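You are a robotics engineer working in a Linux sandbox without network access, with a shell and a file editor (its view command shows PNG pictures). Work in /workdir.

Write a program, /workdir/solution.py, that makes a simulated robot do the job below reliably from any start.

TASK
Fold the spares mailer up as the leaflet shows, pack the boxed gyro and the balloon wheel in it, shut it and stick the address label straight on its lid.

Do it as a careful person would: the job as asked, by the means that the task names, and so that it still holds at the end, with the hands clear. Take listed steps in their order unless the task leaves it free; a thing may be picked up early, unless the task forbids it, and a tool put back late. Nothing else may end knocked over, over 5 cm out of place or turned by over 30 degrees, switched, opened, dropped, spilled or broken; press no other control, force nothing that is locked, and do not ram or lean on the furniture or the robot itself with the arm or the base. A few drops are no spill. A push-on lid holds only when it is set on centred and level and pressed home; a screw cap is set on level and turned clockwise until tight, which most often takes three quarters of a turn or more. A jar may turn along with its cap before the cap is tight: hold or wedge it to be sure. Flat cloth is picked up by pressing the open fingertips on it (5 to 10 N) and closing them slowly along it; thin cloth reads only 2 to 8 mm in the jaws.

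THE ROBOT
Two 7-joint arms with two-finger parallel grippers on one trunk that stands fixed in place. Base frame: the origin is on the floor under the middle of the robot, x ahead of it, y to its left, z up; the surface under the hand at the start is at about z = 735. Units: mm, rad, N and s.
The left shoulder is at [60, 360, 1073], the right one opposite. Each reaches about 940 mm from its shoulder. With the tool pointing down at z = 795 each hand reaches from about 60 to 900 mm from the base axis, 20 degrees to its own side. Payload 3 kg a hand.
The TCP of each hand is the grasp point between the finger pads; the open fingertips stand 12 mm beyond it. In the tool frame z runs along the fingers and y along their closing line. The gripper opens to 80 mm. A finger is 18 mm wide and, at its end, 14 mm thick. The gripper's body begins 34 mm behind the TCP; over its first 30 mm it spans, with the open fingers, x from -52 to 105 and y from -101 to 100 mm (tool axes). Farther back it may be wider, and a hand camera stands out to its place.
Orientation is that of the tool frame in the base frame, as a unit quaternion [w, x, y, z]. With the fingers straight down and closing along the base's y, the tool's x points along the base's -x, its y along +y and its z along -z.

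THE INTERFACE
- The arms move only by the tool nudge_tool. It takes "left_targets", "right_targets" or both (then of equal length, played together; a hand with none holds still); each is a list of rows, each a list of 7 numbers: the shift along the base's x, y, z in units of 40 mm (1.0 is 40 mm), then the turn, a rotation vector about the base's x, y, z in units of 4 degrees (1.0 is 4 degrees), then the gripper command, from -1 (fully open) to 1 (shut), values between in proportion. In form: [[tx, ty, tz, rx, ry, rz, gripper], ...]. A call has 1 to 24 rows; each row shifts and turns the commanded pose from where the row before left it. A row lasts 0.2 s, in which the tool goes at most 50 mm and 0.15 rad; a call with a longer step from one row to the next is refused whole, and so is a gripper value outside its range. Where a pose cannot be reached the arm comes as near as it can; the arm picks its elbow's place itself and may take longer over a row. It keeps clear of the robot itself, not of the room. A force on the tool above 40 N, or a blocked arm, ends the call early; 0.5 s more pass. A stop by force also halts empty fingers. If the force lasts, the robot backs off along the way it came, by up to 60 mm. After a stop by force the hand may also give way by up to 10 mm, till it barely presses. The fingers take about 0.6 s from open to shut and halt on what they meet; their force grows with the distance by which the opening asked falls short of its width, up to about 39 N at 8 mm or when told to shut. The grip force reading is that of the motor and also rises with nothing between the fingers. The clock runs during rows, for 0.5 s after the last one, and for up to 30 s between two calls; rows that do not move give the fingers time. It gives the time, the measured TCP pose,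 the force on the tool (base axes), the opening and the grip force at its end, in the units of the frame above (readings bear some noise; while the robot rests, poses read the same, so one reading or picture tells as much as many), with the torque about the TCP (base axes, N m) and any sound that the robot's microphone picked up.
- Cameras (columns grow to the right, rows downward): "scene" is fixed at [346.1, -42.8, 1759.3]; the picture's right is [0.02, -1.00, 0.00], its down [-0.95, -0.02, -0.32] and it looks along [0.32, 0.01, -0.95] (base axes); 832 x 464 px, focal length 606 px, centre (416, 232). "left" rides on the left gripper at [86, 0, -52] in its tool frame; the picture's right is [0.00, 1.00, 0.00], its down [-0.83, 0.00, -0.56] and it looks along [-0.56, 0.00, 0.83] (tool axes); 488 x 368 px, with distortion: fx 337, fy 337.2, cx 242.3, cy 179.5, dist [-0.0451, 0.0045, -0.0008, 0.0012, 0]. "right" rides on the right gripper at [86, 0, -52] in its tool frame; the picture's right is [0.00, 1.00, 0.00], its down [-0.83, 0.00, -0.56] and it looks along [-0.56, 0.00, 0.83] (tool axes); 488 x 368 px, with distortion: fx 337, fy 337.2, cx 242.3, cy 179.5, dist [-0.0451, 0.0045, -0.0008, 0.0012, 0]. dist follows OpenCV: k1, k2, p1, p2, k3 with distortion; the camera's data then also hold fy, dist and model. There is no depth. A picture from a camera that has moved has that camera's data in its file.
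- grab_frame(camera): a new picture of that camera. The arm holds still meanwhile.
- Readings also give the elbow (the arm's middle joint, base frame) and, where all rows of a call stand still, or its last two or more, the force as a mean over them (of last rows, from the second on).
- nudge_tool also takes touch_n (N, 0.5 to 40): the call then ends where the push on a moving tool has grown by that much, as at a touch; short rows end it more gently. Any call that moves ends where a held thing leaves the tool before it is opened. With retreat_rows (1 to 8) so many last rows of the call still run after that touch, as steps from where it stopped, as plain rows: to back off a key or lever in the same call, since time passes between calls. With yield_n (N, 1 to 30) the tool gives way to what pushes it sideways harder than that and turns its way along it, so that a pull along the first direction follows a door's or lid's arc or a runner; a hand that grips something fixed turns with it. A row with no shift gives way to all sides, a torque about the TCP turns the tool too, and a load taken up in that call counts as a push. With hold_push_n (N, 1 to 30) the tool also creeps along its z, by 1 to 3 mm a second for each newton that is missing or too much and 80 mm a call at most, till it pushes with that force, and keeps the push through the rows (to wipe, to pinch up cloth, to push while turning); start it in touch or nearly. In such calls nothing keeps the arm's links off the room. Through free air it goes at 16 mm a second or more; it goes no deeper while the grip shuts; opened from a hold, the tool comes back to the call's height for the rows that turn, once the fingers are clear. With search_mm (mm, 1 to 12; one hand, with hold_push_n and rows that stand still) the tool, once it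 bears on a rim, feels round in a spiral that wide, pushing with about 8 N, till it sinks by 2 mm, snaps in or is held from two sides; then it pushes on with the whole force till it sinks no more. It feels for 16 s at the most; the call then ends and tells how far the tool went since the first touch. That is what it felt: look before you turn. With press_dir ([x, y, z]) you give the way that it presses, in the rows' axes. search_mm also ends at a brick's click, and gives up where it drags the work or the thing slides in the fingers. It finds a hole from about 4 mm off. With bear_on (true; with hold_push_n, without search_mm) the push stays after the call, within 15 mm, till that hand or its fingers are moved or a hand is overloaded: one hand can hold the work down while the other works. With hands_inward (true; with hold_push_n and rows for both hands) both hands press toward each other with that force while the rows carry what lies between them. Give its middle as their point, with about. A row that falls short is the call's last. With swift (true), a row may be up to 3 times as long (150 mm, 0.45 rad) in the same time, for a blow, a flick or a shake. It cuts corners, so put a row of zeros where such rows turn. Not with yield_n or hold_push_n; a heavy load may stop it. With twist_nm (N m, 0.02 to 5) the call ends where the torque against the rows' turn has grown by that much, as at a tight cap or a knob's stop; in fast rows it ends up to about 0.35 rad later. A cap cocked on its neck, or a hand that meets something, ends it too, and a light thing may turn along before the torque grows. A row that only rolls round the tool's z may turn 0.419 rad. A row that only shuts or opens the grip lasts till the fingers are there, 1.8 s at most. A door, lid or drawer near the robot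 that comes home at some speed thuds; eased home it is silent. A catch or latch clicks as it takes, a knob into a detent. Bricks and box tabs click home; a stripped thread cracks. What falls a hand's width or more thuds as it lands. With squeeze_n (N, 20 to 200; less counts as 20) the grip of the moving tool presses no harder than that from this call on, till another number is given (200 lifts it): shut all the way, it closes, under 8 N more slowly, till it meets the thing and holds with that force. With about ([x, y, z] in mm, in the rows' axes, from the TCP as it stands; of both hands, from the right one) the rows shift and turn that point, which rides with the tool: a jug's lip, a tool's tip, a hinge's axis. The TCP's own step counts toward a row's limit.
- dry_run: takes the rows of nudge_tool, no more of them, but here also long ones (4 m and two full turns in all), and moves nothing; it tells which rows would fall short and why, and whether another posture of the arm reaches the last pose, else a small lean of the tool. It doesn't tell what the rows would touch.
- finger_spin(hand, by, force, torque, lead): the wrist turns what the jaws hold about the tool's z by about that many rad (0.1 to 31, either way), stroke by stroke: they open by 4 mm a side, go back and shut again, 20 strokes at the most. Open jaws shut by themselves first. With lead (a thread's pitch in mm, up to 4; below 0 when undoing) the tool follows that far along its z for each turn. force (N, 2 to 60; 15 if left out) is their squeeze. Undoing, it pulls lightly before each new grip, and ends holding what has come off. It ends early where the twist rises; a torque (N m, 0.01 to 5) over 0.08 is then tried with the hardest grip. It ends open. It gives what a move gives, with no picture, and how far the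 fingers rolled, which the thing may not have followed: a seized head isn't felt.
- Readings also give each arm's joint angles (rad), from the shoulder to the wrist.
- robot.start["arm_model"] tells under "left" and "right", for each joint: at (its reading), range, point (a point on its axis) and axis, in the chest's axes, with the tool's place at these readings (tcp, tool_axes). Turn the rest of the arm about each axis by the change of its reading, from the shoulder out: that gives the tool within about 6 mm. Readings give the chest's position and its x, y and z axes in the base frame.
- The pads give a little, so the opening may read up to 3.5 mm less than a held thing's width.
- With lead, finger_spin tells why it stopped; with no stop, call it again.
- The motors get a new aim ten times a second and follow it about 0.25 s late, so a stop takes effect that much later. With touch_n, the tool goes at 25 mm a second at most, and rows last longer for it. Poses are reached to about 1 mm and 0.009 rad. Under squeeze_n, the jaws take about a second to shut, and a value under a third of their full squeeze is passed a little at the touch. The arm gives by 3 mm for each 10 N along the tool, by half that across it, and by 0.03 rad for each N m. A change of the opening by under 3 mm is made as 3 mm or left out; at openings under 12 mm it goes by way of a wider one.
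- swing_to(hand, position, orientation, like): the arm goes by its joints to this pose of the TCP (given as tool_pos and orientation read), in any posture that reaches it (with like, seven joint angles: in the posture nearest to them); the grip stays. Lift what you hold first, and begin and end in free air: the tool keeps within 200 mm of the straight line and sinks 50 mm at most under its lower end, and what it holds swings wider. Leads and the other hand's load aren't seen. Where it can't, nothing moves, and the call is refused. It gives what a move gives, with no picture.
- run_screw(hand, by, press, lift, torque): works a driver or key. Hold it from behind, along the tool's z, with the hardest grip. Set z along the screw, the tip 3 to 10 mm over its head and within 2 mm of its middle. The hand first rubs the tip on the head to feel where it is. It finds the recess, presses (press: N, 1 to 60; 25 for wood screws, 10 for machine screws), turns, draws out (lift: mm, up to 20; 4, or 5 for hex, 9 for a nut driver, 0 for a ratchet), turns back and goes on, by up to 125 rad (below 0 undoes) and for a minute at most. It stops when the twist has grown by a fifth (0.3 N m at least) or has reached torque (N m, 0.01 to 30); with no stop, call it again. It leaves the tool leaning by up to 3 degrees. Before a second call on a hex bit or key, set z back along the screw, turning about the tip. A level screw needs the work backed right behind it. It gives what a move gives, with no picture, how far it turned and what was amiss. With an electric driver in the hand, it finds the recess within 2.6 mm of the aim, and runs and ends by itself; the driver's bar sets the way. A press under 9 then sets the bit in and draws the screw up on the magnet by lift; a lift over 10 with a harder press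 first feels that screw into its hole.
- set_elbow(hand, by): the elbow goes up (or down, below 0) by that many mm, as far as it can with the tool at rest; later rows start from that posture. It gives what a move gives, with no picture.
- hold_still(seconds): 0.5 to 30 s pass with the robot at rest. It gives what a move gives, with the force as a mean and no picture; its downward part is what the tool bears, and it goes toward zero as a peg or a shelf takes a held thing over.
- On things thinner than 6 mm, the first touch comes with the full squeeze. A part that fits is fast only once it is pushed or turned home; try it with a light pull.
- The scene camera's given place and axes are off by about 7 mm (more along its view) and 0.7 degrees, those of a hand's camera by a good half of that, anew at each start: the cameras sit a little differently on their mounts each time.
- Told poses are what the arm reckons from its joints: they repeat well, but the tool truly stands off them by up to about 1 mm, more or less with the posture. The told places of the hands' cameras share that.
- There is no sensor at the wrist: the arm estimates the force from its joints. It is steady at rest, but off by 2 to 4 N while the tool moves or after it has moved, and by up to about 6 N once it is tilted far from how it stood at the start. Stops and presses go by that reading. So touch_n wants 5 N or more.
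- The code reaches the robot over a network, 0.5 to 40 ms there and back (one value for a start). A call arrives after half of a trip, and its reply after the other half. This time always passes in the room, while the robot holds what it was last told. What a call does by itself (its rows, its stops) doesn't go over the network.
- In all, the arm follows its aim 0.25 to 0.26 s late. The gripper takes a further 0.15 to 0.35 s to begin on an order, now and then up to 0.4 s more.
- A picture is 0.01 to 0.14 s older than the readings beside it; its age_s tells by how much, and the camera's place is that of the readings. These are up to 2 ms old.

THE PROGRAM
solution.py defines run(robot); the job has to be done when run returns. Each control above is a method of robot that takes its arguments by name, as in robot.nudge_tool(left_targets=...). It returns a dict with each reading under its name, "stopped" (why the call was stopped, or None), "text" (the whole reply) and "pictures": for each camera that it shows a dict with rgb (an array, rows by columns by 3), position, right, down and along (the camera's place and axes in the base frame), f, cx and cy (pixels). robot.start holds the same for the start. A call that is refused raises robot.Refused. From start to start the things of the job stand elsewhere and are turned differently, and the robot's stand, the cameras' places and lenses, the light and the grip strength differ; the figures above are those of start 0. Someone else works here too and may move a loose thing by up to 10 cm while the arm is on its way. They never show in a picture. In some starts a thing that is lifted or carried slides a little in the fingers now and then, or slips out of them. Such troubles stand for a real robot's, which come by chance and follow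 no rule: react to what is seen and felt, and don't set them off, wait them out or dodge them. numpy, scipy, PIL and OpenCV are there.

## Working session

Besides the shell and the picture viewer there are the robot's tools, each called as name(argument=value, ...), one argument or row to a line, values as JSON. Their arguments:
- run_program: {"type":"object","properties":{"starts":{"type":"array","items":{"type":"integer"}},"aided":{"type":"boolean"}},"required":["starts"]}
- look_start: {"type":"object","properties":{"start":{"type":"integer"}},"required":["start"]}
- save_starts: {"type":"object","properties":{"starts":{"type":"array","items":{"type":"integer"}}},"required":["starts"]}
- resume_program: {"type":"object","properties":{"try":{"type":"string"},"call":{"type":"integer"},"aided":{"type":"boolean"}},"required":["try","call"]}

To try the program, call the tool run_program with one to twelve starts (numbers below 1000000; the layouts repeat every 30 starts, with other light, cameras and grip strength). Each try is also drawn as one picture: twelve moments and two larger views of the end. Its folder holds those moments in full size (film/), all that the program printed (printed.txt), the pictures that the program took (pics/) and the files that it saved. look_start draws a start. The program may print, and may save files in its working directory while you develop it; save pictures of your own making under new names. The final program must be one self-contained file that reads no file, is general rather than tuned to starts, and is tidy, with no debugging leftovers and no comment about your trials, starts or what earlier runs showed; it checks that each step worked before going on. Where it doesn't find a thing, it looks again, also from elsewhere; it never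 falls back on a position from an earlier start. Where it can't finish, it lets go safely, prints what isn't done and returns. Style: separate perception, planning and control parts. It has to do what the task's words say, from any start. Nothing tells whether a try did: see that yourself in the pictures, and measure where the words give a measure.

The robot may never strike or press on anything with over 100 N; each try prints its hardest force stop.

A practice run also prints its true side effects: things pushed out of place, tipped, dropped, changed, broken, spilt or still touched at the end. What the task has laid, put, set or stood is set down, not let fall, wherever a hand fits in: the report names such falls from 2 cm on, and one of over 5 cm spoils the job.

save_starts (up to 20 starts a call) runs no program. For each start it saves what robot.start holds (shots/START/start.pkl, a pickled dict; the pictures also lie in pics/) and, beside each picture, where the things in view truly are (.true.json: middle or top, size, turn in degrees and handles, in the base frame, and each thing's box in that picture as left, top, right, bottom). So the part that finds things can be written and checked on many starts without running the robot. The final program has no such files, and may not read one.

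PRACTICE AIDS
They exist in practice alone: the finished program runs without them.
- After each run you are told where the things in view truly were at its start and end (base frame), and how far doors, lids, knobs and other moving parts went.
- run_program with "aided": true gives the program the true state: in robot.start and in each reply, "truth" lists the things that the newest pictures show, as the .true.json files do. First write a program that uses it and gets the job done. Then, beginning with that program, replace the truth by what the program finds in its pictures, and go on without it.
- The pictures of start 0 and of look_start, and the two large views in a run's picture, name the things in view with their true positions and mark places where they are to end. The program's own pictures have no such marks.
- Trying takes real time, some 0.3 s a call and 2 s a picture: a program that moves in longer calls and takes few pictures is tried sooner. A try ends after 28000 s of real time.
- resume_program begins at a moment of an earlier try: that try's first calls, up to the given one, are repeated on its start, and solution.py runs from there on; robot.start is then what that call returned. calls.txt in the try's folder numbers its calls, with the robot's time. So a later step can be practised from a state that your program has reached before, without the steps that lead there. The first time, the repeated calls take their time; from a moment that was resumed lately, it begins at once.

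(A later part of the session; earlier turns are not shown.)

```bash
cd /workdir; python3 - <<'E'
import json,glob,pickle,numpy as np
acc={}
for s in range(30):
    th={}
    for f in glob.glob(f'/workdir/shots/{s}/pics/*.true.json'):
        for t in json.load(open(f))['things']: th[t['name']]=t
    m=th['spares mailer']
    if s>=20: print(s,[(n,th[n].get('centre'),th[n]['yaw']) for n in ['spares mailer','boxed gyro','balloon wheel','address label'] if n in th])
    c=np.array(m['centre']);a=np.radians(m['yaw']+90)
    R=np.array([[np.cos(a),-np.sin(a),0],[np.sin(a),np.cos(a),0],[0,0,1]])
    for n,t in th.items():
        if 'pivot' in t:
            acc.setdefault(n,[]).append(np.r_[R.T@(t['centre']-c),R.T@(t['pivot']-c),R.T@np.array(t['axis']),t['shut_open'],t['now'], R.T@(np.array(t['handles'][0])-c) if 'handles' in t else [np.nan]*3])
        elif n=='label feeder' or n.startswith('address') or n.startswith('black'):
            if s<6: print(s,t)
        elif not n in ['spares mailer','boxed gyro','balloon wheel','spares mailer inside']: print(s,t)
np.set_printoptions(precision=1,suppress=True,linewidth=200)
for n,v in sorted(acc.items()):
    v=np.array(v);print(n,len(v),v.mean(0),v.std(0).round(1)[:6])
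E
```

```text
0 {'name': 'address label', 'centre': [707.0, -350.0, 822.0], 'size': [66.0, 90.0, 0.0], 'yaw': -90.0, 'tilt': 0, 'foot_top_z': [821.0, 823.0]}
0 {'name': 'black project board', 'centre': [702.0, -5.0, 741.0], 'size': [900.0, 400.0, 12.0], 'yaw': -90.0, 'tilt': 0, 'foot_top_z': [735.0, 747.0], 'box': [-9, 73, 415, 309]}
1 {'name': 'address label', 'centre': [649.0, -402.0, 822.0], 'size': [66.0, 90.0, 0.0], 'yaw': -91.0, 'tilt': 0, 'foot_top_z': [821.0, 823.0]}
1 {'name': 'label feeder', 'centre': [687.0, -403.0, 784.0], 'size': [120.0, 118.0, 75.0], 'yaw': -91.0, 'tilt': 0, 'foot_top_z': [747.0, 822.0]}
2 {'name': 'address label', 'centre': [650.0, -368.0, 822.0], 'size': [66.0, 90.0, 0.0], 'yaw': -91.0, 'tilt': 0, 'foot_top_z': [821.0, 823.0]}
2 {'name': 'label feeder', 'centre': [688.0, -368.0, 784.0], 'size': [120.0, 118.0, 75.0], 'yaw': -91.0, 'tilt': 0, 'foot_top_z': [747.0, 822.0]}
3 {'name': 'address label', 'centre': [648.0, -490.0, 822.0], 'size': [66.0, 90.0, 0.0], 'yaw': -91.0, 'tilt': 0, 'foot_top_z': [821.0, 823.0]}
4 {'name': 'address label', 'centre': [658.0, -465.0, 822.0], 'size': [66.0, 90.0, 0.0], 'yaw': -90.0, 'tilt': 0, 'foot_top_z': [821.0, 823.0]}
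4 {'name': 'black project board', 'centre': [655.0, -120.0, 741.0], 'size': [900.0, 400.0, 12.0], 'yaw': -90.0, 'tilt': 0, 'foot_top_z': [735.0, 747.0], 'box': [-9, -14, 398, 252]}
4 {'name': 'label feeder', 'centre': [696.0, -465.0, 784.0], 'size': [120.0, 118.0, 75.0], 'yaw': -90.0, 'tilt': 0, 'foot_top_z': [747.0, 822.0]}
5 {'name': 'address label', 'centre': [653.0, -319.0, 822.0], 'size': [66.0, 90.0, 0.0], 'yaw': -90.0, 'tilt': 0, 'foot_top_z': [821.0, 823.0]}
5 {'name': 'label feeder', 'centre': [691.0, -319.0, 784.0], 'size': [120.0, 118.0, 75.0], 'yaw': -90.0, 'tilt': 0, 'foot_top_z': [747.0, 822.0]}
20 [('spares mailer', [563.0, -30.0, 748.0], -90.0), ('boxed gyro', [714.0, 261.0, 755.0], -96.0), ('balloon wheel', [490.0, 275.0, 755.0], 55.0), ('address label', [649.0, -375.0, 822.0], -90.0)]
21 [('spares mailer', [572.0, -70.0, 748.0], -90.0), ('boxed gyro', [693.0, 286.0, 755.0], 20.0), ('balloon wheel', [592.0, 328.0, 755.0], 145.0), ('address label', [658.0, -415.0, 822.0], -90.0)]
22 [('spares mailer', [576.0, -51.0, 748.0], -94.0), ('boxed gyro', [706.0, 244.0, 755.0], -164.0), ('balloon wheel', [593.0, 257.0, 755.0], -117.0), ('address label', [652.0, -355.0, 822.0], -89.0)]
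23 [('spares mailer', [569.0, -39.0, 748.0], -90.0), ('boxed gyro', [720.0, 360.0, 755.0], 149.0), ('balloon wheel', [627.0, 290.0, 755.0], 31.0), ('address label', [653.0, -385.0, 822.0], -90.0)]
24 [('spares mailer', [563.0, 30.0, 748.0], -89.0), ('boxed gyro', [723.0, 332.0, 755.0], -88.0), ('balloon wheel', [476.0, 295.0, 755.0], -151.0), ('address label', [654.0, -314.0, 822.0], -89.0)]
25 [('spares mailer', [564.0, 30.0, 748.0], -89.0), ('boxed gyro', [721.0, 379.0, 755.0], 63.0), ('balloon wheel', [565.0, 404.0, 755.0], 160.0), ('address label', [654.0, -314.0, 822.0], -89.0)]
26 [('spares mailer', [570.0, 56.0, 748.0], -90.0), ('boxed gyro', [723.0, 313.0, 755.0], -8.0), ('balloon wheel', [552.0, 371.0, 755.0], 86.0), ('address label', [658.0, -289.0, 822.0], -90.0)]
27 [('spares mailer', [572.0, 30.0, 748.0], -90.0), ('boxed gyro', [695.0, 292.0, 755.0], 138.0), ('balloon wheel', [570.0, 380.0, 755.0], 41.0), ('address label', [658.0, -315.0, 822.0], -90.0)]
28 [('spares mailer', [565.0, -5.0, 748.0], -90.0), ('boxed gyro', [716.0, 345.0, 755.0], -82.0), ('balloon wheel', [552.0, 315.0, 755.0], -24.0), ('address label', [651.0, -350.0, 822.0], -90.0)]
29 [('spares mailer', [572.0, -20.0, 748.0], -90.0), ('boxed gyro', [718.0, 321.0, 755.0], -124.0), ('balloon wheel', [489.0, 256.0, 755.0], 138.0), ('address label', [658.0, -365.0, 822.0], -90.0)]
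spares mailer back wall 10 [85.5 -0.2  0.  56.3  0.   0.   0.  -1.   0.  90.   0.   0.   nan  nan  nan] [0.5 0.6 0.  0.5 0.  0. ]
spares mailer front wall 10 [-85.5  -0.3   0.  -56.8  -0.2   0.   -0.    1.    0.   90.    0.    0.    nan   nan   nan] [0.5 0.6 0.  0.4 0.4 0. ]
spares mailer left back ear 16 [ 84.  119.9   0.   86.   94.9   0.    1.   -0.    0.   90.    0.    0.   80.1 139.2   0. ] [0.6 0.4 0.  0.6 0.5 0. ]
spares mailer left front ear 24 [-84.4 119.7   0.  -86.4  94.7   0.    1.    0.    0.   90.    0.    0.  -80.6 139.2   0. ] [0.7 0.6 0.  0.5 0.5 0. ]
spares mailer left inner wall 30 [ -0.3 191.7   0.   -0.1 163.    0.    1.    0.    0.   90.    0.    0.   -0.3 212.2   0. ] [1.1 0.5 0.  0.9 0.2 0. ]
spares mailer left lid wing 6 [170.1 108.4   0.  167.5  87.1   0.    1.   -0.    0.   90.    0.    0.  181.8 128.2   0. ] [0.6 1.  0.  0.4 1.2 0. ]
spares mailer left outer wall 23 [ -0.2 127.6   0.   -0.2  98.2   0.    1.    0.    0.   90.    0.    0.    nan   nan   nan] [0.8 0.5 0.  0.6 0.4 0. ]
spares mailer left wall top 28 [ -0.2 159.9   0.   -0.3 156.1   0.    1.    0.    0.   90.    0.    0.    nan   nan   nan] [0.9 0.3 0.  0.8 0.3 0. ]
spares mailer lid 1 [169.   -0.9   0.  114.   -1.    0.   -0.   -1.    0.   90.    0.    0.    nan   nan   nan] [0. 0. 0. 0. 0. 0.]
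spares mailer right back ear 28 [  84.2 -119.8    0.    86.2  -94.8    0.    -1.    -0.     0.    90.     0.     0.    80.2 -139.2    0. ] [0.7 0.5 0.  0.5 0.5 0. ]
spares mailer right front ear 23 [ -84.2 -120.     0.   -86.3  -95.1    0.    -1.    -0.     0.    90.     0.     0.   -80.3 -139.4    0. ] [0.7 0.5 0.  0.6 0.6 0. ]
spares mailer right inner wall 30 [   0.  -191.8    0.     0.1 -163.1    0.    -1.    -0.     0.    90.     0.     0.    -0.  -212.3    0. ] [1.  0.3 0.  0.8 0.3 0. ]
spares mailer right lid wing 13 [ 170.1 -108.3    0.   167.5  -87.2    0.    -1.     0.     0.    90.     0.     0.   181.9 -128.2    0. ] [0.6 0.9 0.  0.6 0.9 0. ]
spares mailer right outer wall 30 [  -0.  -127.7    0.    -0.1  -98.2    0.    -1.    -0.     0.    90.     0.     0.     nan    nan    nan] [0.7 0.5 0.  0.5 0.4 0. ]
spares mailer right wall top 30 [   0.1 -159.9    0.     0.  -156.2    0.    -1.    -0.     0.    90.     0.     0.     nan    nan    nan] [0.8 0.3 0.  0.8 0.4 0. ]
```

```bash
cd /workdir; mkdir -p dev; cat > dev/lib0.py <<'E'
import numpy as np, cv2, math, pickle, json
from scipy.spatial.transform import Rotation as Rot, Slerp
np.set_printoptions(precision=1, suppress=True, linewidth=200)
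DOWN = np.array([[-1.,0,0],[0,1,0],[0,0,-1]])
def rv(axis, deg): 
    a=np.array(axis,float); return Rot.from_rotvec(a/np.linalg.norm(a)*math.radians(deg)).as_matrix()
def Rx(d): return rv([1,0,0],d)
def Ry(d): return rv([0,1,0],d)
def Rz(d): return rv([0,0,1],d)
def q2m(q): return Rot.from_quat([q[1],q[2],q[3],q[0]]).as_matrix()
def m2q(m):
    q=Rot.from_matrix(m).as_quat(); return [float(q[3]),float(q[0]),float(q[1]),float(q[2])]
HANDS=('left','right')
class Arms:
    def __init__(s, robot):
        s.r=robot; s.last=robot.start; s.n=0
        s.p={h:np.array(s.last[h+'_tool_pos'],float) for h in HANDS}
        s.R={h:q2m(s.last[h+'_orientation']) for h in HANDS}
        s.g={h:s.last[h+'_gripper_width'] for h in HANDS}
    def meas(s,h): return np.array(s.last[h+'_tool_pos'],float), q2m(s.last[h+'_orientation'])
    def sync(s,h): s.p[h],s.R[h]=s.meas(h)
    def rows(s,h,poses):
        out=[];p,R=s.p[h],s.R[h]
        for (p2,R2,g) in poses:
            out.append([float(v) for v in np.r_[(p2-p)/40, np.degrees(Rot.from_matrix(R2@R.T).as_rotvec())/4, np.clip(1-g/40,-1,1)]])
            p,R=p2,R2
        return out
    def line(s,a,b,n):
        sl=Slerp([0,1],Rot.from_matrix([a[1],b[1]]))
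        return [(a[0]+(b[0]-a[0])*t, sl(t).as_matrix(), b[2]) for t in np.arange(1,n+1)/n]
    def count(s,a,b,step=40,turn=7):
        return max(1,math.ceil(np.linalg.norm(b[0]-a[0])/step), math.ceil(np.degrees(Rot.from_matrix(b[1]@a[1].T).magnitude())/turn))
    def play(s,paths,**kw):
        n=len(next(iter(paths.values())))
        for i in range(0,n,24):
            args={h+'_targets':s.rows(h,paths[h][i:i+24]) for h in paths}
            s.last=s.r.nudge_tool(**args,**kw)
            for h in paths: s.p[h],s.R[h],s.g[h]=paths[h][i:i+24][-1]
            if s.last['stopped']:
                print('STOPPED',s.last['stopped'])
                for h in paths: s.sync(h)
                break
        return s.last
    def move(s,step=40,turn=7,n=None,left=None,right=None,**kw):
        T={}
        for h,t in (('left',left),('right',right)):
            if t is not None:
                t=list(t)+[None]*(3-len(t))
                T[h]=(s.p[h] if t[0] is None else np.array(t[0],float), s.R[h] if t[1] is None else t[1], s.g[h] if t[2] is None else t[2])
        n=n or max(s.count((s.p[h],s.R[h]),T[h],step,turn) for h in T)
        return s.play({h:s.line((s.p[h],s.R[h]),T[h],n) for h in T},**kw)
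    def report(s,tag=''):
        for h in HANDS:
            p,R=s.meas(h)
            print(tag,h,'p',p,'err',p-s.p[h],'aerr %.1f'%np.degrees(Rot.from_matrix(R@s.R[h].T).magnitude()),'F',s.last[h+'_wrist_force'],'w',s.last[h+'_gripper_width'],'q',s.last[h+'_joint angles'])
E
cat dev/lib0.py > solution.py; cat >> solution.py <<'E'
def campose(pos, look, roll=0):
    """tool pose that puts the hand camera at pos looking along look (in the xz plane)"""
    look=np.array(look,float);look/=np.linalg.norm(look)
    pitch=math.degrees(math.atan2(look[0],-look[2]))-34.3
    R=Rz(roll)@Ry(-pitch)@DOWN
    return np.array(pos)-R@np.array([86,0,-52.]),R
def run(robot):
    A=Arms(robot)
    print([m for m in dir(robot)])
    print(robot.start.get('truth'))
    A.move(left=([500,400,1050],DOWN),right=([550,-400,1050],DOWN))
    print(A.last['text']); print(A.last.keys(), A.last['pictures'].keys())
    r=robot.grab_frame(camera='scene'); print(r['text'], r.keys())
    A.move(right=([650,-100,1050],DOWN))
    for y in (-130,-5,120):
      for z,x in ((1010,830),(1080,880)):
        p,R=campose([x,y,z],[0.8,0,-0.6])
        A.move(right=(p,R)); A.report()
        robot.grab_frame(camera='right')
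    A.move(right=([650,-100,1050],DOWN))
E
```

```text
(no output)
```

```bash
cd /workdir; python3 - <<'E'
import pickle,numpy as np
# leaflet corners in start 6 / 4 by triangulation guess
d=pickle.load(open('shots/4/start.pkl','rb'))['pictures']['scene']
d2=pickle.load(open('shots/6/start.pkl','rb'))['pictures']['scene']
def ray(c,u,v): return c['position'],c['along']+c['right']*(u-c['cx'])/c['f']+c['down']*(v-c['cy'])/c['f']
def tri(a,b):
    A=np.c_[a[1],-b[1]];t=np.linalg.lstsq(A,b[0]-a[0],rcond=None)[0];return a[0]+a[1]*t[0],b[0]+b[1]*t[1]
for p,q in [((548,73),(376,26)),((685,144),(568,49)),((604,272),(543,170)),((484,185),(370,146))]:
    print(tri(ray(d,*p),ray(d2,*q)))
E
```

```text
(array([1034.15163868,   78.9014045 , 1023.92279341]), array([1020.32064735,   85.89435637, 1013.94044347]))
(array([1038.49955926, -326.64378007, 1018.73683875]), array([1037.30926516, -325.90097765, 1017.60842064]))
(array([ 882.53340097, -337.72950538,  781.13369352]), array([ 878.34938257, -335.92415886,  778.46186762]))
(array([875.51407248,  79.15888873, 767.2305949 ]), array([869.71947969,  81.18180786, 764.29345011]))
```

```bash
cd /workdir; sed -i 's/for z,x in ((1010,830),(1080,880)):/for z,x in ((940,790),(1040,830)):/' solution.py
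```

```text
(no output)
```

run_program(
  starts=[0],
  aided=true,
)

```text
start 0: the program ran to its end; ended at 15 s after 16 calls; force stops 0; side effects: none; picture: runs/005_start0/film.png
truly, at the start (base frame, mm): spares mailer middle [619.0, -6.0, 748.0], turned -90.0 degrees; boxed gyro middle [763.0, 316.0, 755.0], turned 56.0 degrees; spares mailer inside top [623.0, -6.0, 750.0], turned -90.0 degrees; balloon wheel middle [590.0, 272.0, 755.0], turned -167.0 degrees; address label middle [707.0, -350.0, 822.0], turned -90.0 degrees; spares mailer right front ear middle [535.0, -126.0, 748.0], turned to -0.0 degrees (shut 90.0, open 0.0); spares mailer right wall top middle [620.0, -166.0, 748.0], turned to -0.0 degrees (shut 90.0, open 0.0); spares mailer right outer wall middle [620.0, -134.0, 748.0], turned to 0.0 degrees (shut 90.0, open 0.0); spares mailer right inner wall middle [620.0, -198.0, 748.0], turned to -0.0 degrees (shut 90.0, open 0.0); spares mailer right back ear middle [704.0, -125.0, 748.0], turned to 0.0 degrees (shut 90.0, open 0.0); spares mailer front wall middle [533.0, -7.0, 748.0], turned to 0.0 degrees (shut 90.0, open 0.0); spares mailer back wall middle [704.0, -5.0, 748.0], turned to -0.0 degrees (shut 90.0, open 0.0); spares mailer left inner wall middle [617.0, 186.0, 748.0], turned to -0.0 degrees (shut 90.0, open 0.0); black project board middle [702.0, -5.0, 741.0], turned -90.0 degrees; spares mailer left front ear middle [533.0, 113.0, 748.0], turned to -0.0 degrees (shut 90.0, open 0.0); spares mailer left wall top middle [617.0, 154.0, 748.0], turned to -0.0 degrees (shut 90.0, open 0.0)
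truly, at the end (base frame, mm): spares mailer middle [619.0, -6.0, 748.0], turned -90.0 degrees; boxed gyro middle [763.0, 316.0, 755.0], turned 56.0 degrees; spares mailer inside top [623.0, -6.0, 750.0], turned -90.0 degrees; balloon wheel middle [590.0, 272.0, 755.0], turned -167.0 degrees; address label middle [707.0, -350.0, 822.0], turned -90.0 degrees; spares mailer right inner wall middle [620.0, -198.0, 748.0], turned to -0.0 degrees (shut 90.0, open 0.0); spares mailer right wall top middle [620.0, -166.0, 748.0], turned to -0.0 degrees (shut 90.0, open 0.0); spares mailer right outer wall middle [620.0, -134.0, 748.0], turned to 0.0 degrees (shut 90.0, open 0.0); spares mailer right front ear middle [535.0, -126.0, 748.0], turned to -0.0 degrees (shut 90.0, open 0.0); label feeder middle [745.0, -350.0, 784.0], turned -90.0 degrees; spares mailer right back ear middle [704.0, -125.0, 748.0], turned to 0.0 degrees (shut 90.0, open 0.0); spares mailer right lid wing middle [790.0, -113.0, 748.0], turned to 0.0 degrees (shut 90.0, open 0.0); spares mailer front wall middle [533.0, -7.0, 748.0], turned to 0.0 degrees (shut 90.0, open 0.0); spares mailer back wall middle [704.0, -5.0, 748.0], turned to -0.0 degrees (shut 90.0, open 0.0); black project board middle [702.0, -5.0, 741.0], turned -90.0 degrees; spares mailer lid middle [788.0, -5.0, 748.0], turned to 0.0 degrees (shut 90.0, open 0.0)
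truly, parts that move: spares mailer right front ear turns from 90 (shut) to 0 (open) degrees: -0 at the start, -0 to -0 on the way, -0 at the end; spares mailer right wall top turns from 90 (shut) to 0 (open) degrees: -0 at the start, -0 to -0 on the way, -0 at the end; spares mailer right outer wall turns from 90 (shut) to 0 (open) degrees: 0 at the start, 0 to 0 on the way, 0 at the end; spares mailer right inner wall turns from 90 (shut) to 0 (open) degrees: -0 at the start, -0 to -0 on the way, -0 at the end; spares mailer right back ear turns from 90 (shut) to 0 (open) degrees: 0 at the start, 0 to 0 on the way, 0 at the end; spares mailer front wall turns from 90 (shut) to 0 (open) degrees: 0 at the start, 0 to 0 on the way, 0 at the end; spares mailer back wall turns from 90 (shut) to 0 (open) degrees: -0 at the start, -0 to -0 on the way, -0 at the end; spares mailer left inner wall turns from 90 (shut) to 0 (open) degrees: -0 at the start, -0 to -0 on the way, -0 at the end
: [4.363, -2.269]
right joints allow a turn about the tool's z of: [2.094, -3.665]
chest position: [0.1, 0.0, 1073.1]
chest axes: [[1.0, 0.0, 0.0001], [0.0, 1.0, -0.0001], [-0.0001, 0.0001, 1.0]]
dict_keys(['stopped', 'text', 'clock', 'left_tool_pos', 'left_orientation', 'left_wrist_force', 'left_moment', 'left_gripper_width', 'left_finger_force', 'left_joint angles', 'left_elbow', 'right_tool_pos', 'right_orientation', 'right_wrist_force', 'right_moment', 'right_gripper_width', 'right_finger_force', 'right_joint angles', 'right_elbow', "left joints allow a turn about the tool's z of", "right joints allow a turn about the tool's z of", 'chest position', 'chest axes', 'truth', 'pictures']) dict_keys([])
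taken dict_keys(['stopped', 'text', 'taken', 'truth', 'pictures'])
 left p [ 499.9  400.  1049.7] err [-0.1  0.  -0.3] aerr 0.2 F [0.9, -1.7, 0.5] w 79.9 q [-0.03, -0.295, -0.058, 2.447, -0.019, 0.988, -0.075]
 right p [ 887.3 -130.8  917.6] err [-0.9 -0.8 -0.9] aerr 0.2 F [-1.0, -0.6, 0.4] w 79.9 q [0.279, 1.129, 0.016, 0.771, -0.131, 0.93, 0.342]
 left p [ 499.7  399.9 1049.8] err [-0.3 -0.1 -0.2] aerr 0.1 F [0.7, -1.8, 0.6] w 79.9 q [-0.03, -0.295, -0.058, 2.447, -0.019, 0.988, -0.075]
 right p [ 895.4 -130.7  939.9] err [-32.8  -0.7 -78.6] aerr 0.2 F [-1.0, -1.3, 0.8] w 79.9 q [0.283, 1.271, 0.01, 0.459, -0.113, 1.1, 0.316]
 left p [ 499.6  400.2 1049.8] err [-0.4  0.2 -0.2] aerr 0.2 F [-0.2, -0.4, 0.3] w 79.9 q [-0.031, -0.295, -0.058, 2.447, -0.019, 0.988, -0.075]
 right p [866.6 -47.8 873.4] err [-21.6 -42.8 -45.1] aerr 0.3 F [-0.5, -0.3, 0.2] w 79.9 q [0.419, 1.347, -0.099, 0.485, -0.04, 1.007, 0.426]
 left p [ 499.8  399.9 1049.8] err [-0.2 -0.1 -0.2] aerr 0.1 F [-0.4, -0.3, 0.2] w 79.9 q [-0.03, -0.293, -0.058, 2.447, -0.019, 0.988, -0.075]
 right p [866.7 -48.2 877.6] err [ -61.5  -43.2 -140.9] aerr 0.2 F [-0.6, -0.8, 1.3] w 79.9 q [0.419, 1.34, -0.099, 0.489, -0.038, 1.012, 0.424]
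 left p [ 499.6  400.1 1049.8] err [-0.4  0.1 -0.2] aerr 0.2 F [-0.2, -1.1, 0.4] w 79.9 q [-0.03, -0.295, -0.058, 2.447, -0.019, 0.988, -0.075]
 right p [859.3 -32.1 864.3] err [ -28.9 -152.1  -54.2] aerr 0.3 F [-0.6, -0.9, 1.1] w 79.9 q [0.443, 1.368, -0.11, 0.469, -0.037, 1.004, 0.449]
 left p [ 499.8  399.9 1049.8] err [-0.2 -0.1 -0.2] aerr 0.1 F [0.0, -1.3, 0.4] w 79.9 q [-0.03, -0.293, -0.058, 2.447, -0.019, 0.988, -0.075]
 right p [860.3 -33.6 868.1] err [ -67.9 -153.6 -150.4] aerr 0.1 F [-0.9, -0.8, 0.8] w 79.9 q [0.44, 1.379, -0.11, 0.443, -0.035, 1.021, 0.445]
```

```bash
cd /workdir; ls -R runs/005_start0 | head -80; cat runs/005_start0/calls.txt | head -20; head -c 6000 runs/005_start0/printed.txt | cut -c1-600
```

```text
runs/005_start0:
calls.txt
film
film.png
pics
printed.txt
solution.py

runs/005_start0/film:
00_0s.png
01_0s.png
02_2s.png
03_2s.png
04_2s.png
05_7s.png
06_7s.png
07_15s.png
08_15s.png
09_15s.png
10_15s.png
11_15s.png

runs/005_start0/pics:
000_left.json
000_left.png
000_right.json
000_right.png
000_scene.json
000_scene.png
002_scene.json
002_scene.png
005_right.json
005_right.png
008_right.json
008_right.png
010_right.json
010_right.png
012_right.json
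012_right.png
014_right.json
014_right.png
016_right.json
016_right.png
1 1.9 s nudge_tool
2 2.0 s grab_frame
3 4.3 s nudge_tool
4 6.4 s nudge_tool
5 6.4 s grab_frame
6 7.3 s nudge_tool
7 7.3 s grab_frame
8 8.8 s nudge_tool
9 8.8 s grab_frame
10 9.6 s nudge_tool
11 9.6 s grab_frame
12 10.5 s nudge_tool
13 10.5 s grab_frame
14 11.2 s nudge_tool
15 11.3 s grab_frame
16 14.9 s nudge_tool
['Refused', '__class__', '__delattr__', '__dict__', '__dir__', '__doc__', '__eq__', '__firstlineno__', '__format__', '__ge__', '__getattr__', '__getattribute__', '__getstate__', '__gt__', '__hash__', '__init__', '__init_subclass__', '__le__', '__lt__', '__module__', '__ne__', '__new__', '__reduce__', '__reduce_ex__', '__repr__', '__setattr__', '__sizeof__', '__static_attributes__', '__str__', '__subclasshook__', '__weakref__', '_answer', '_n', 'start']
[{'name': 'spares mailer', 'centre': [619.0, -6.0, 748.0], 'size': [196.0, 113.0, 3.0], 'yaw': -90.0, 'tilt': 0, 'foot_top_z': [747.0, 750.0]}, {'name': 'boxed gyro', 'centre': [763.0, 316.0, 755.0], 'size': [75.0, 45.0, 17.0], 'yaw': 56.0, 'tilt': 0, 'foot_top_z': [747.0, 764.0]}, {'name': 'spares mailer inside', 'top': [623.0, -6.0, 750.0], 'size': [152.0, 86.0], 'yaw': -90.0}, {'name': 'balloon wheel', 'centre': [590.0, 272.0, 755.0], 'size': [52.0, 52.0, 17.0], 'yaw': -167.0, 'tilt': 0, 'foot_top_z': [747.0, 764.0]}, {'name': 'address label', 'centre': [707.0, -350.0, 822.0], 'size': [66.0
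clock: 1.9
left_tool_pos: [499.6, 400.4, 1049.7]
left_orientation: [-0.001, 0.0, 1.0, -0.002]
left_wrist_force: [-1.1, -0.8, 0.0]
left_moment: [0.2, -0.21, -0.03]
left_gripper_width: 79.9
left_finger_force: 0.0
left_joint angles: [-0.03, -0.293, -0.059, 2.447, -0.017, 0.99, -0.077]
left_elbow: [46.9, 364.0, 1399.1]
right_tool_pos: [549.3, -400.5, 1050.1]
right_orientation: [0.0, -0.001, 1.0, 0.002]
right_wrist_force: [-0.9, 0.0, 0.0]
right_moment: [-0.11, -0.01, 0.13]
right_gripper_width: 79.9
right_finger_force: 0.1
right_joint angles: [0.066, -0.145, -0.145, 2.292, -0.021, 0.993, -0.068]
right_elbow: [96.0, -370.0, 1397.0]
left joints allow a turn about the tool's z of: [4.363, -2.269]
right joints allow a turn about the tool's z of: [2.094, -3.665]
chest position: [0.1, 0.0, 1073.1]
chest axes: [[1.0, 0.0, 0.0001], [0.0, 1.0, -0.0001], [-0.0001, 0.0001, 1.0]]
dict_keys(['stopped', 'text', 'clock', 'left_tool_pos', 'left_orientation', 'left_wrist_force', 'left_moment', 'left_gripper_width', 'left_finger_force', 'left_joint angles', 'left_elbow', 'right_tool_pos', 'right_orientation', 'right_wrist_force', 'right_moment', 'right_gripper_width', 'right_finger_force', 'right_joint angles', 'right_elbow', "left joints allow a turn about the tool's z of", "right joints allow a turn about the tool's z of", 'chest position', 'chest axes', 'truth', 'pictures']) dict_keys([])
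taken dict_keys(['stopped', 'text', 'taken', 'truth', 'pictures'])
 left p [ 499.9  400.  1049.7] err [-0.1  0.  -0.3] aerr 0.2 F [0.9, -1.7, 0.5] w 79.9 q [-0.03, -0.295, -0.058, 2.447, -0.019, 0.988, -0.075]
 right p [ 887.3 -130.8  917.6] err [-0.9 -0.8 -0.9] aerr 0.2 F [-1.0, -0.6, 0.4] w 79.9 q [0.279, 1.129, 0.016, 0.771, -0.131, 0.93, 0.342]
 left p [ 499.7  399.9 1049.8] err [-0.3 -0.1 -0.2] aerr 0.1 F [0.7, -1.8, 0.6] w 79.9 q [-0.03, -0.295, -0.058, 2.447, -0.019, 0.988, -0.075]
 right p [ 895.4 -130.7  939.9] err [-32.8  -0.7 -78.6] aerr 0.2 F [-1.0, -1.3, 0.8] w 79.9 q [0.283, 1.271, 0.01, 0.459, -0.113, 1.1, 0.316]
 left p [ 499.6  400.2 1049.8] err [-0.4  0.2 -0.2] aerr 0.2 F [-0.2, -0.4, 0.3] w 79.9 q [-0.031, -0.295, -0.058, 2.447, -0.019, 0.988, -0.075]
 right p [866.6 -47.8 873.4] err [-21.6 -42.8 -45.1] aerr 0.3 F [-0.5, -0.3, 0.2] w 79.9 q [0.419, 1.347, -0.099, 0.485, -0.04, 1.007, 0.426]
 left p [ 499.8  399.9 1049.8] err [-0.2 -0.1 -0.2] aerr 0.1 F [-0.4, -0.3, 0.2] w 79.9 q [-0.03, -0.293, -0.058, 2.447, -0.019, 0.988, -0.075]
 right p [866.7 -48.2 877.6] err [ -61.5  -43.2 -140.9] aerr 0.2 F [-0.6, -0.8, 1.3] w 79.9 q [0.419, 1.34, -0.099, 0.489, -0.038, 1.012, 0.424]
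 left p [ 499.6  400.1 1049
```

```bash
cd /workdir; cat > dev/mont.py <<'E'
import sys,cv2,numpy as np
# usage: mont.py out cols scale files...
out,cols,sc=sys.argv[1],int(sys.argv[2]),float(sys.argv[3])
ims=[]
for f in sys.argv[4:]:
    im=cv2.imread(f); im=cv2.resize(im,None,fx=sc,fy=sc,interpolation=cv2.INTER_CUBIC if sc>1 else cv2.INTER_AREA)
    cv2.putText(im,f.split('/')[-1][:-4],(5,18),0,0.6,(0,255,255),2); ims.append(im)
H=max(i.shape[0] for i in ims);W=max(i.shape[1] for i in ims)
ims=[np.pad(i,((0,H-i.shape[0]),(0,W-i.shape[1]),(0,0))) for i in ims]
while len(ims)%cols: ims.append(ims[0]*0)
cv2.imwrite(out,np.vstack([np.hstack(ims[i:i+cols]) for i in range(0,len(ims),cols)]))
E
python3 - <<'E'
import cv2,numpy as np
ims=[cv2.resize(cv2.imread(f'/workdir/runs/005_start0/pics/{n}_right.png')[::-1,::-1],None,fx=2,fy=2,interpolation=cv2.INTER_CUBIC) for n in ('005','008','010','016')]
cv2.imwrite('/workdir/tmp/a.png',np.vstack([np.hstack(ims[:2]),np.hstack(ims[2:])]))
E
```

```text
(no output)
```

View /workdir/tmp/a.png

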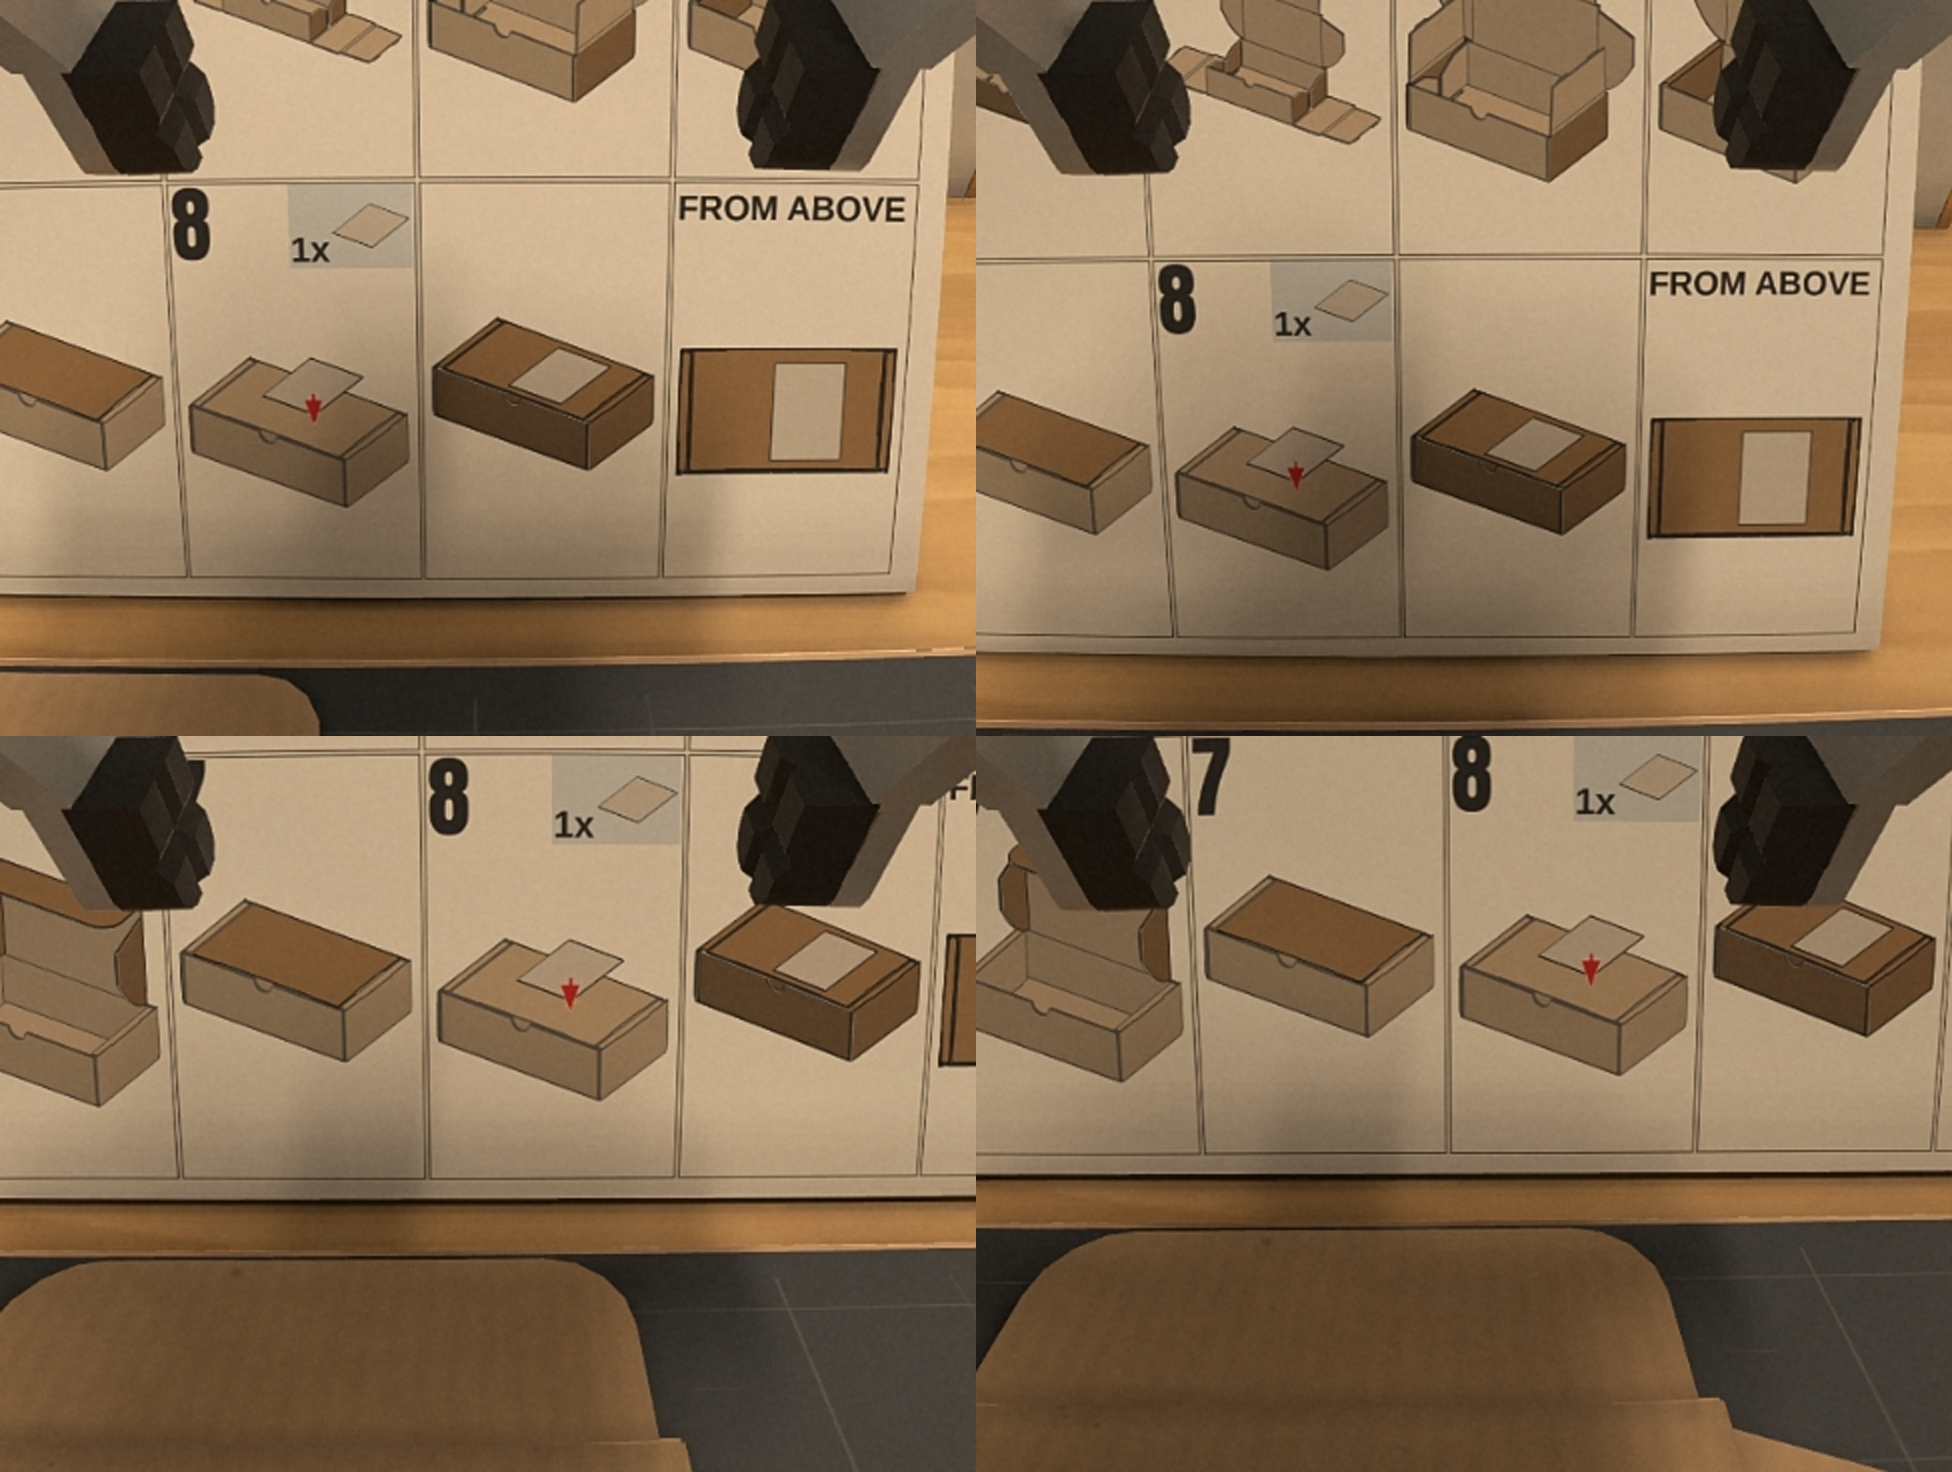

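View /workdir/runs/005_start0/film.png

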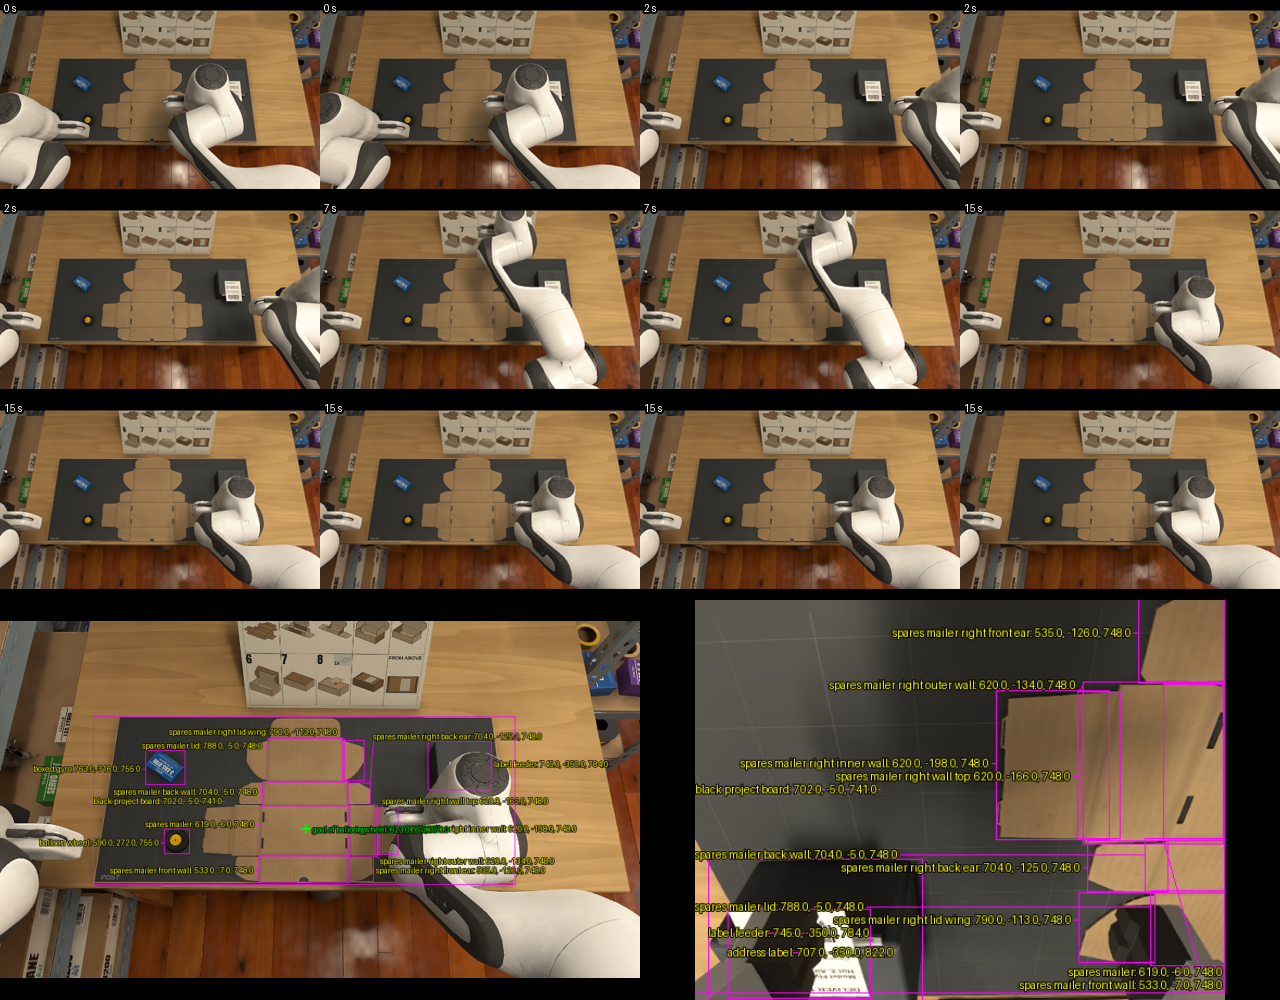

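```bash
cd /workdir; cat dev/lib0.py > solution.py; cat >> solution.py <<'E'
def campose(pos, look, roll=0):
    look=np.array(look,float);look/=np.linalg.norm(look)
    pitch=math.degrees(math.atan2(look[0],-look[2]))-34.3
    R=Rz(roll)@Ry(-pitch)@DOWN
    return np.array(pos)-R@np.array([86,0,-52.]),R
def run(robot):
    A=Arms(robot); pics=[]
    def snap(h):
        r=robot.grab_frame(camera=h); pics.append(r['pictures'][h])
    A.move(left=([500,400,1050],DOWN),right=([550,-300,1050],DOWN))
    for y in (-250,-120,10):
        p,R=campose([760,y,980],[1,0,-0.15])
        A.move(right=(p,R)); snap('right')
    A.move(right=([650,-120,1000],DOWN))
    for x,y in ((530,-120),(700,-120),(770,-120),(700,-220),(530,-220),(570,-280),(570,30),(660,-465)):
        p,R=campose([x-10,y,747+(200 if y>-400 else 260)],[0.05,0,-1])
        A.move(right=(p,R)); snap('right')
    # feeder from the front
    A.move(right=([480,-465,950],DOWN))
    p,R=campose([420,-465,860],[1,0,-0.3]); A.move(right=(p,R)); snap('right')
    p,R=campose([440,-465,820],[1,0,-0.1]); A.move(right=(p,R)); snap('right')
    A.move(right=([480,-465,950],DOWN))
    p,R=campose([620,-300,900],[1,0,-0.6],-90); A.move(right=(p+[0,0,80],R));A.move(right=(p,R)); snap('right')
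    A.report()
    pickle.dump(pics,open('pics.pkl','wb'))
E
```

```text
(no output)
```

run_program(
  starts=[4],
)

```text
start 4: the program ran to its end; ended at 37 s after 33 calls; force stops 0; side effects: none; picture: runs/006_start4/film.png
truly, at the start (base frame, mm): spares mailer middle [572.0, -120.0, 748.0], turned -90.0 degrees; boxed gyro middle [691.0, 137.0, 755.0], turned -103.0 degrees; spares mailer inside top [576.0, -120.0, 750.0], turned -90.0 degrees; balloon wheel middle [607.0, 246.0, 755.0], turned -101.0 degrees; address label middle [658.0, -465.0, 822.0], turned -90.0 degrees; spares mailer right front ear middle [488.0, -240.0, 748.0], turned to -0.0 degrees (shut 90.0, open 0.0); spares mailer right wall top middle [572.0, -280.0, 748.0], turned to -0.0 degrees (shut 90.0, open 0.0); spares mailer right inner wall middle [572.0, -312.0, 748.0], turned to -0.0 degrees (shut 90.0, open 0.0); spares mailer right outer wall middle [572.0, -248.0, 748.0], turned to 0.0 degrees (shut 90.0, open 0.0); spares mailer front wall middle [487.0, -120.0, 748.0], turned to 0.0 degrees (shut 90.0, open 0.0); spares mailer right back ear middle [656.0, -240.0, 748.0], turned to 0.0 degrees (shut 90.0, open 0.0); spares mailer left inner wall middle [572.0, 72.0, 748.0], turned to -0.0 degrees (shut 90.0, open 0.0); spares mailer back wall middle [658.0, -120.0, 748.0], turned to -0.0 degrees (shut 90.0, open 0.0); black project board middle [655.0, -120.0, 741.0], turned -90.0 degrees; label feeder middle [696.0, -465.0, 784.0], turned -90.0 degrees; spares mailer left wall top middle [572.0, 40.0, 748.0], turned to -0.0 degrees (shut 90.0, open 0.0)
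truly, at the end (base frame, mm): spares mailer middle [572.0, -120.0, 748.0], turned -90.0 degrees; boxed gyro middle [691.0, 137.0, 755.0], turned -103.0 degrees; balloon wheel middle [607.0, 246.0, 755.0], turned -101.0 degrees; address label middle [658.0, -465.0, 822.0], turned -90.0 degrees; spares mailer right inner wall middle [572.0, -312.0, 748.0], turned to -0.0 degrees (shut 90.0, open 0.0); spares mailer right wall top middle [572.0, -280.0, 748.0], turned to -0.0 degrees (shut 90.0, open 0.0); spares mailer right outer wall middle [572.0, -248.0, 748.0], turned to 0.0 degrees (shut 90.0, open 0.0); label feeder middle [696.0, -465.0, 784.0], turned -90.0 degrees; spares mailer right front ear middle [488.0, -240.0, 748.0], turned to -0.0 degrees (shut 90.0, open 0.0); spares mailer right back ear middle [656.0, -240.0, 748.0], turned to 0.0 degrees (shut 90.0, open 0.0); spares mailer right lid wing middle [742.0, -228.0, 748.0], turned to 0.0 degrees (shut 90.0, open 0.0); racing drone middle [608.0, 681.0, 963.0], turned -2.0 degrees; spares mailer front wall middle [487.0, -120.0, 748.0], turned to 0.0 degrees (shut 90.0, open 0.0); spares mailer back wall middle [658.0, -120.0, 748.0], turned to -0.0 degrees (shut 90.0, open 0.0); black project board middle [655.0, -120.0, 741.0], turned -90.0 degrees; drone prop middle [796.0, 609.0, 953.0], turned -7.0 degrees
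truly, parts that move: spares mailer right front ear turns from 90 (shut) to 0 (open) degrees: -0 at the start, -0 to -0 on the way, -0 at the end; spares mailer right wall top turns from 90 (shut) to 0 (open) degrees: -0 at the start, -0 to -0 on the way, -0 at the end; spares mailer right inner wall turns from 90 (shut) to 0 (open) degrees: -0 at the start, -0 to -0 on the way, -0 at the end; spares mailer right outer wall turns from 90 (shut) to 0 (open) degrees: 0 at the start, 0 to 0 on the way, 0 at the end; spares mailer front wall turns from 90 (shut) to 0 (open) degrees: 0 at the start, 0 to 0 on the way, 0 at the end; spares mailer right back ear turns from 90 (shut) to 0 (open) degrees: 0 at the start, 0 to 0 on the way, 0 at the end; spares mailer left inner wall turns from 90 (shut) to 0 (open) degrees: -0 at the start, -0 to -0 on the way, -0 at the end; spares mailer back wall turns from 90 (shut) to 0 (open) degrees: -0 at the start, -0 to -0 on the way, -0 at the end
 left p [ 499.5  399.8 1049.7] err [-0.5 -0.2 -0.3] aerr 0.1 F [-0.6, 1.1, -1.0] w 80.1 q [0.068, -0.297, -0.15, 2.447, -0.054, 0.988, -0.049]
 right p [ 525.1 -400.4  888.1] err [-94.9  -0.5  -0.7] aerr 0.5 F [0.0, 0.5, -0.7] w 80.1 q [-1.574, -1.166, 1.709, 2.431, 1.005, 0.892, 0.972]
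```

```bash
cd /workdir; ls runs/006_start4; python3 - <<'E'
import cv2,numpy as np,pickle
P=pickle.load(open('/workdir/runs/006_start4/pics.pkl','rb'))
ims=[cv2.resize(P[i]['rgb'][::-1,::-1,::-1],None,fx=1.7,fy=1.7,interpolation=cv2.INTER_CUBIC) for i in (2,1,11,12,13,10)]
cv2.imwrite('/workdir/tmp/a.png',np.vstack([np.hstack(ims[:2]),np.hstack(ims[2:4]),np.hstack(ims[4:])]))
E
```

```text
calls.txt
film
film.png
pics
pics.pkl
printed.txt
solution.py
```

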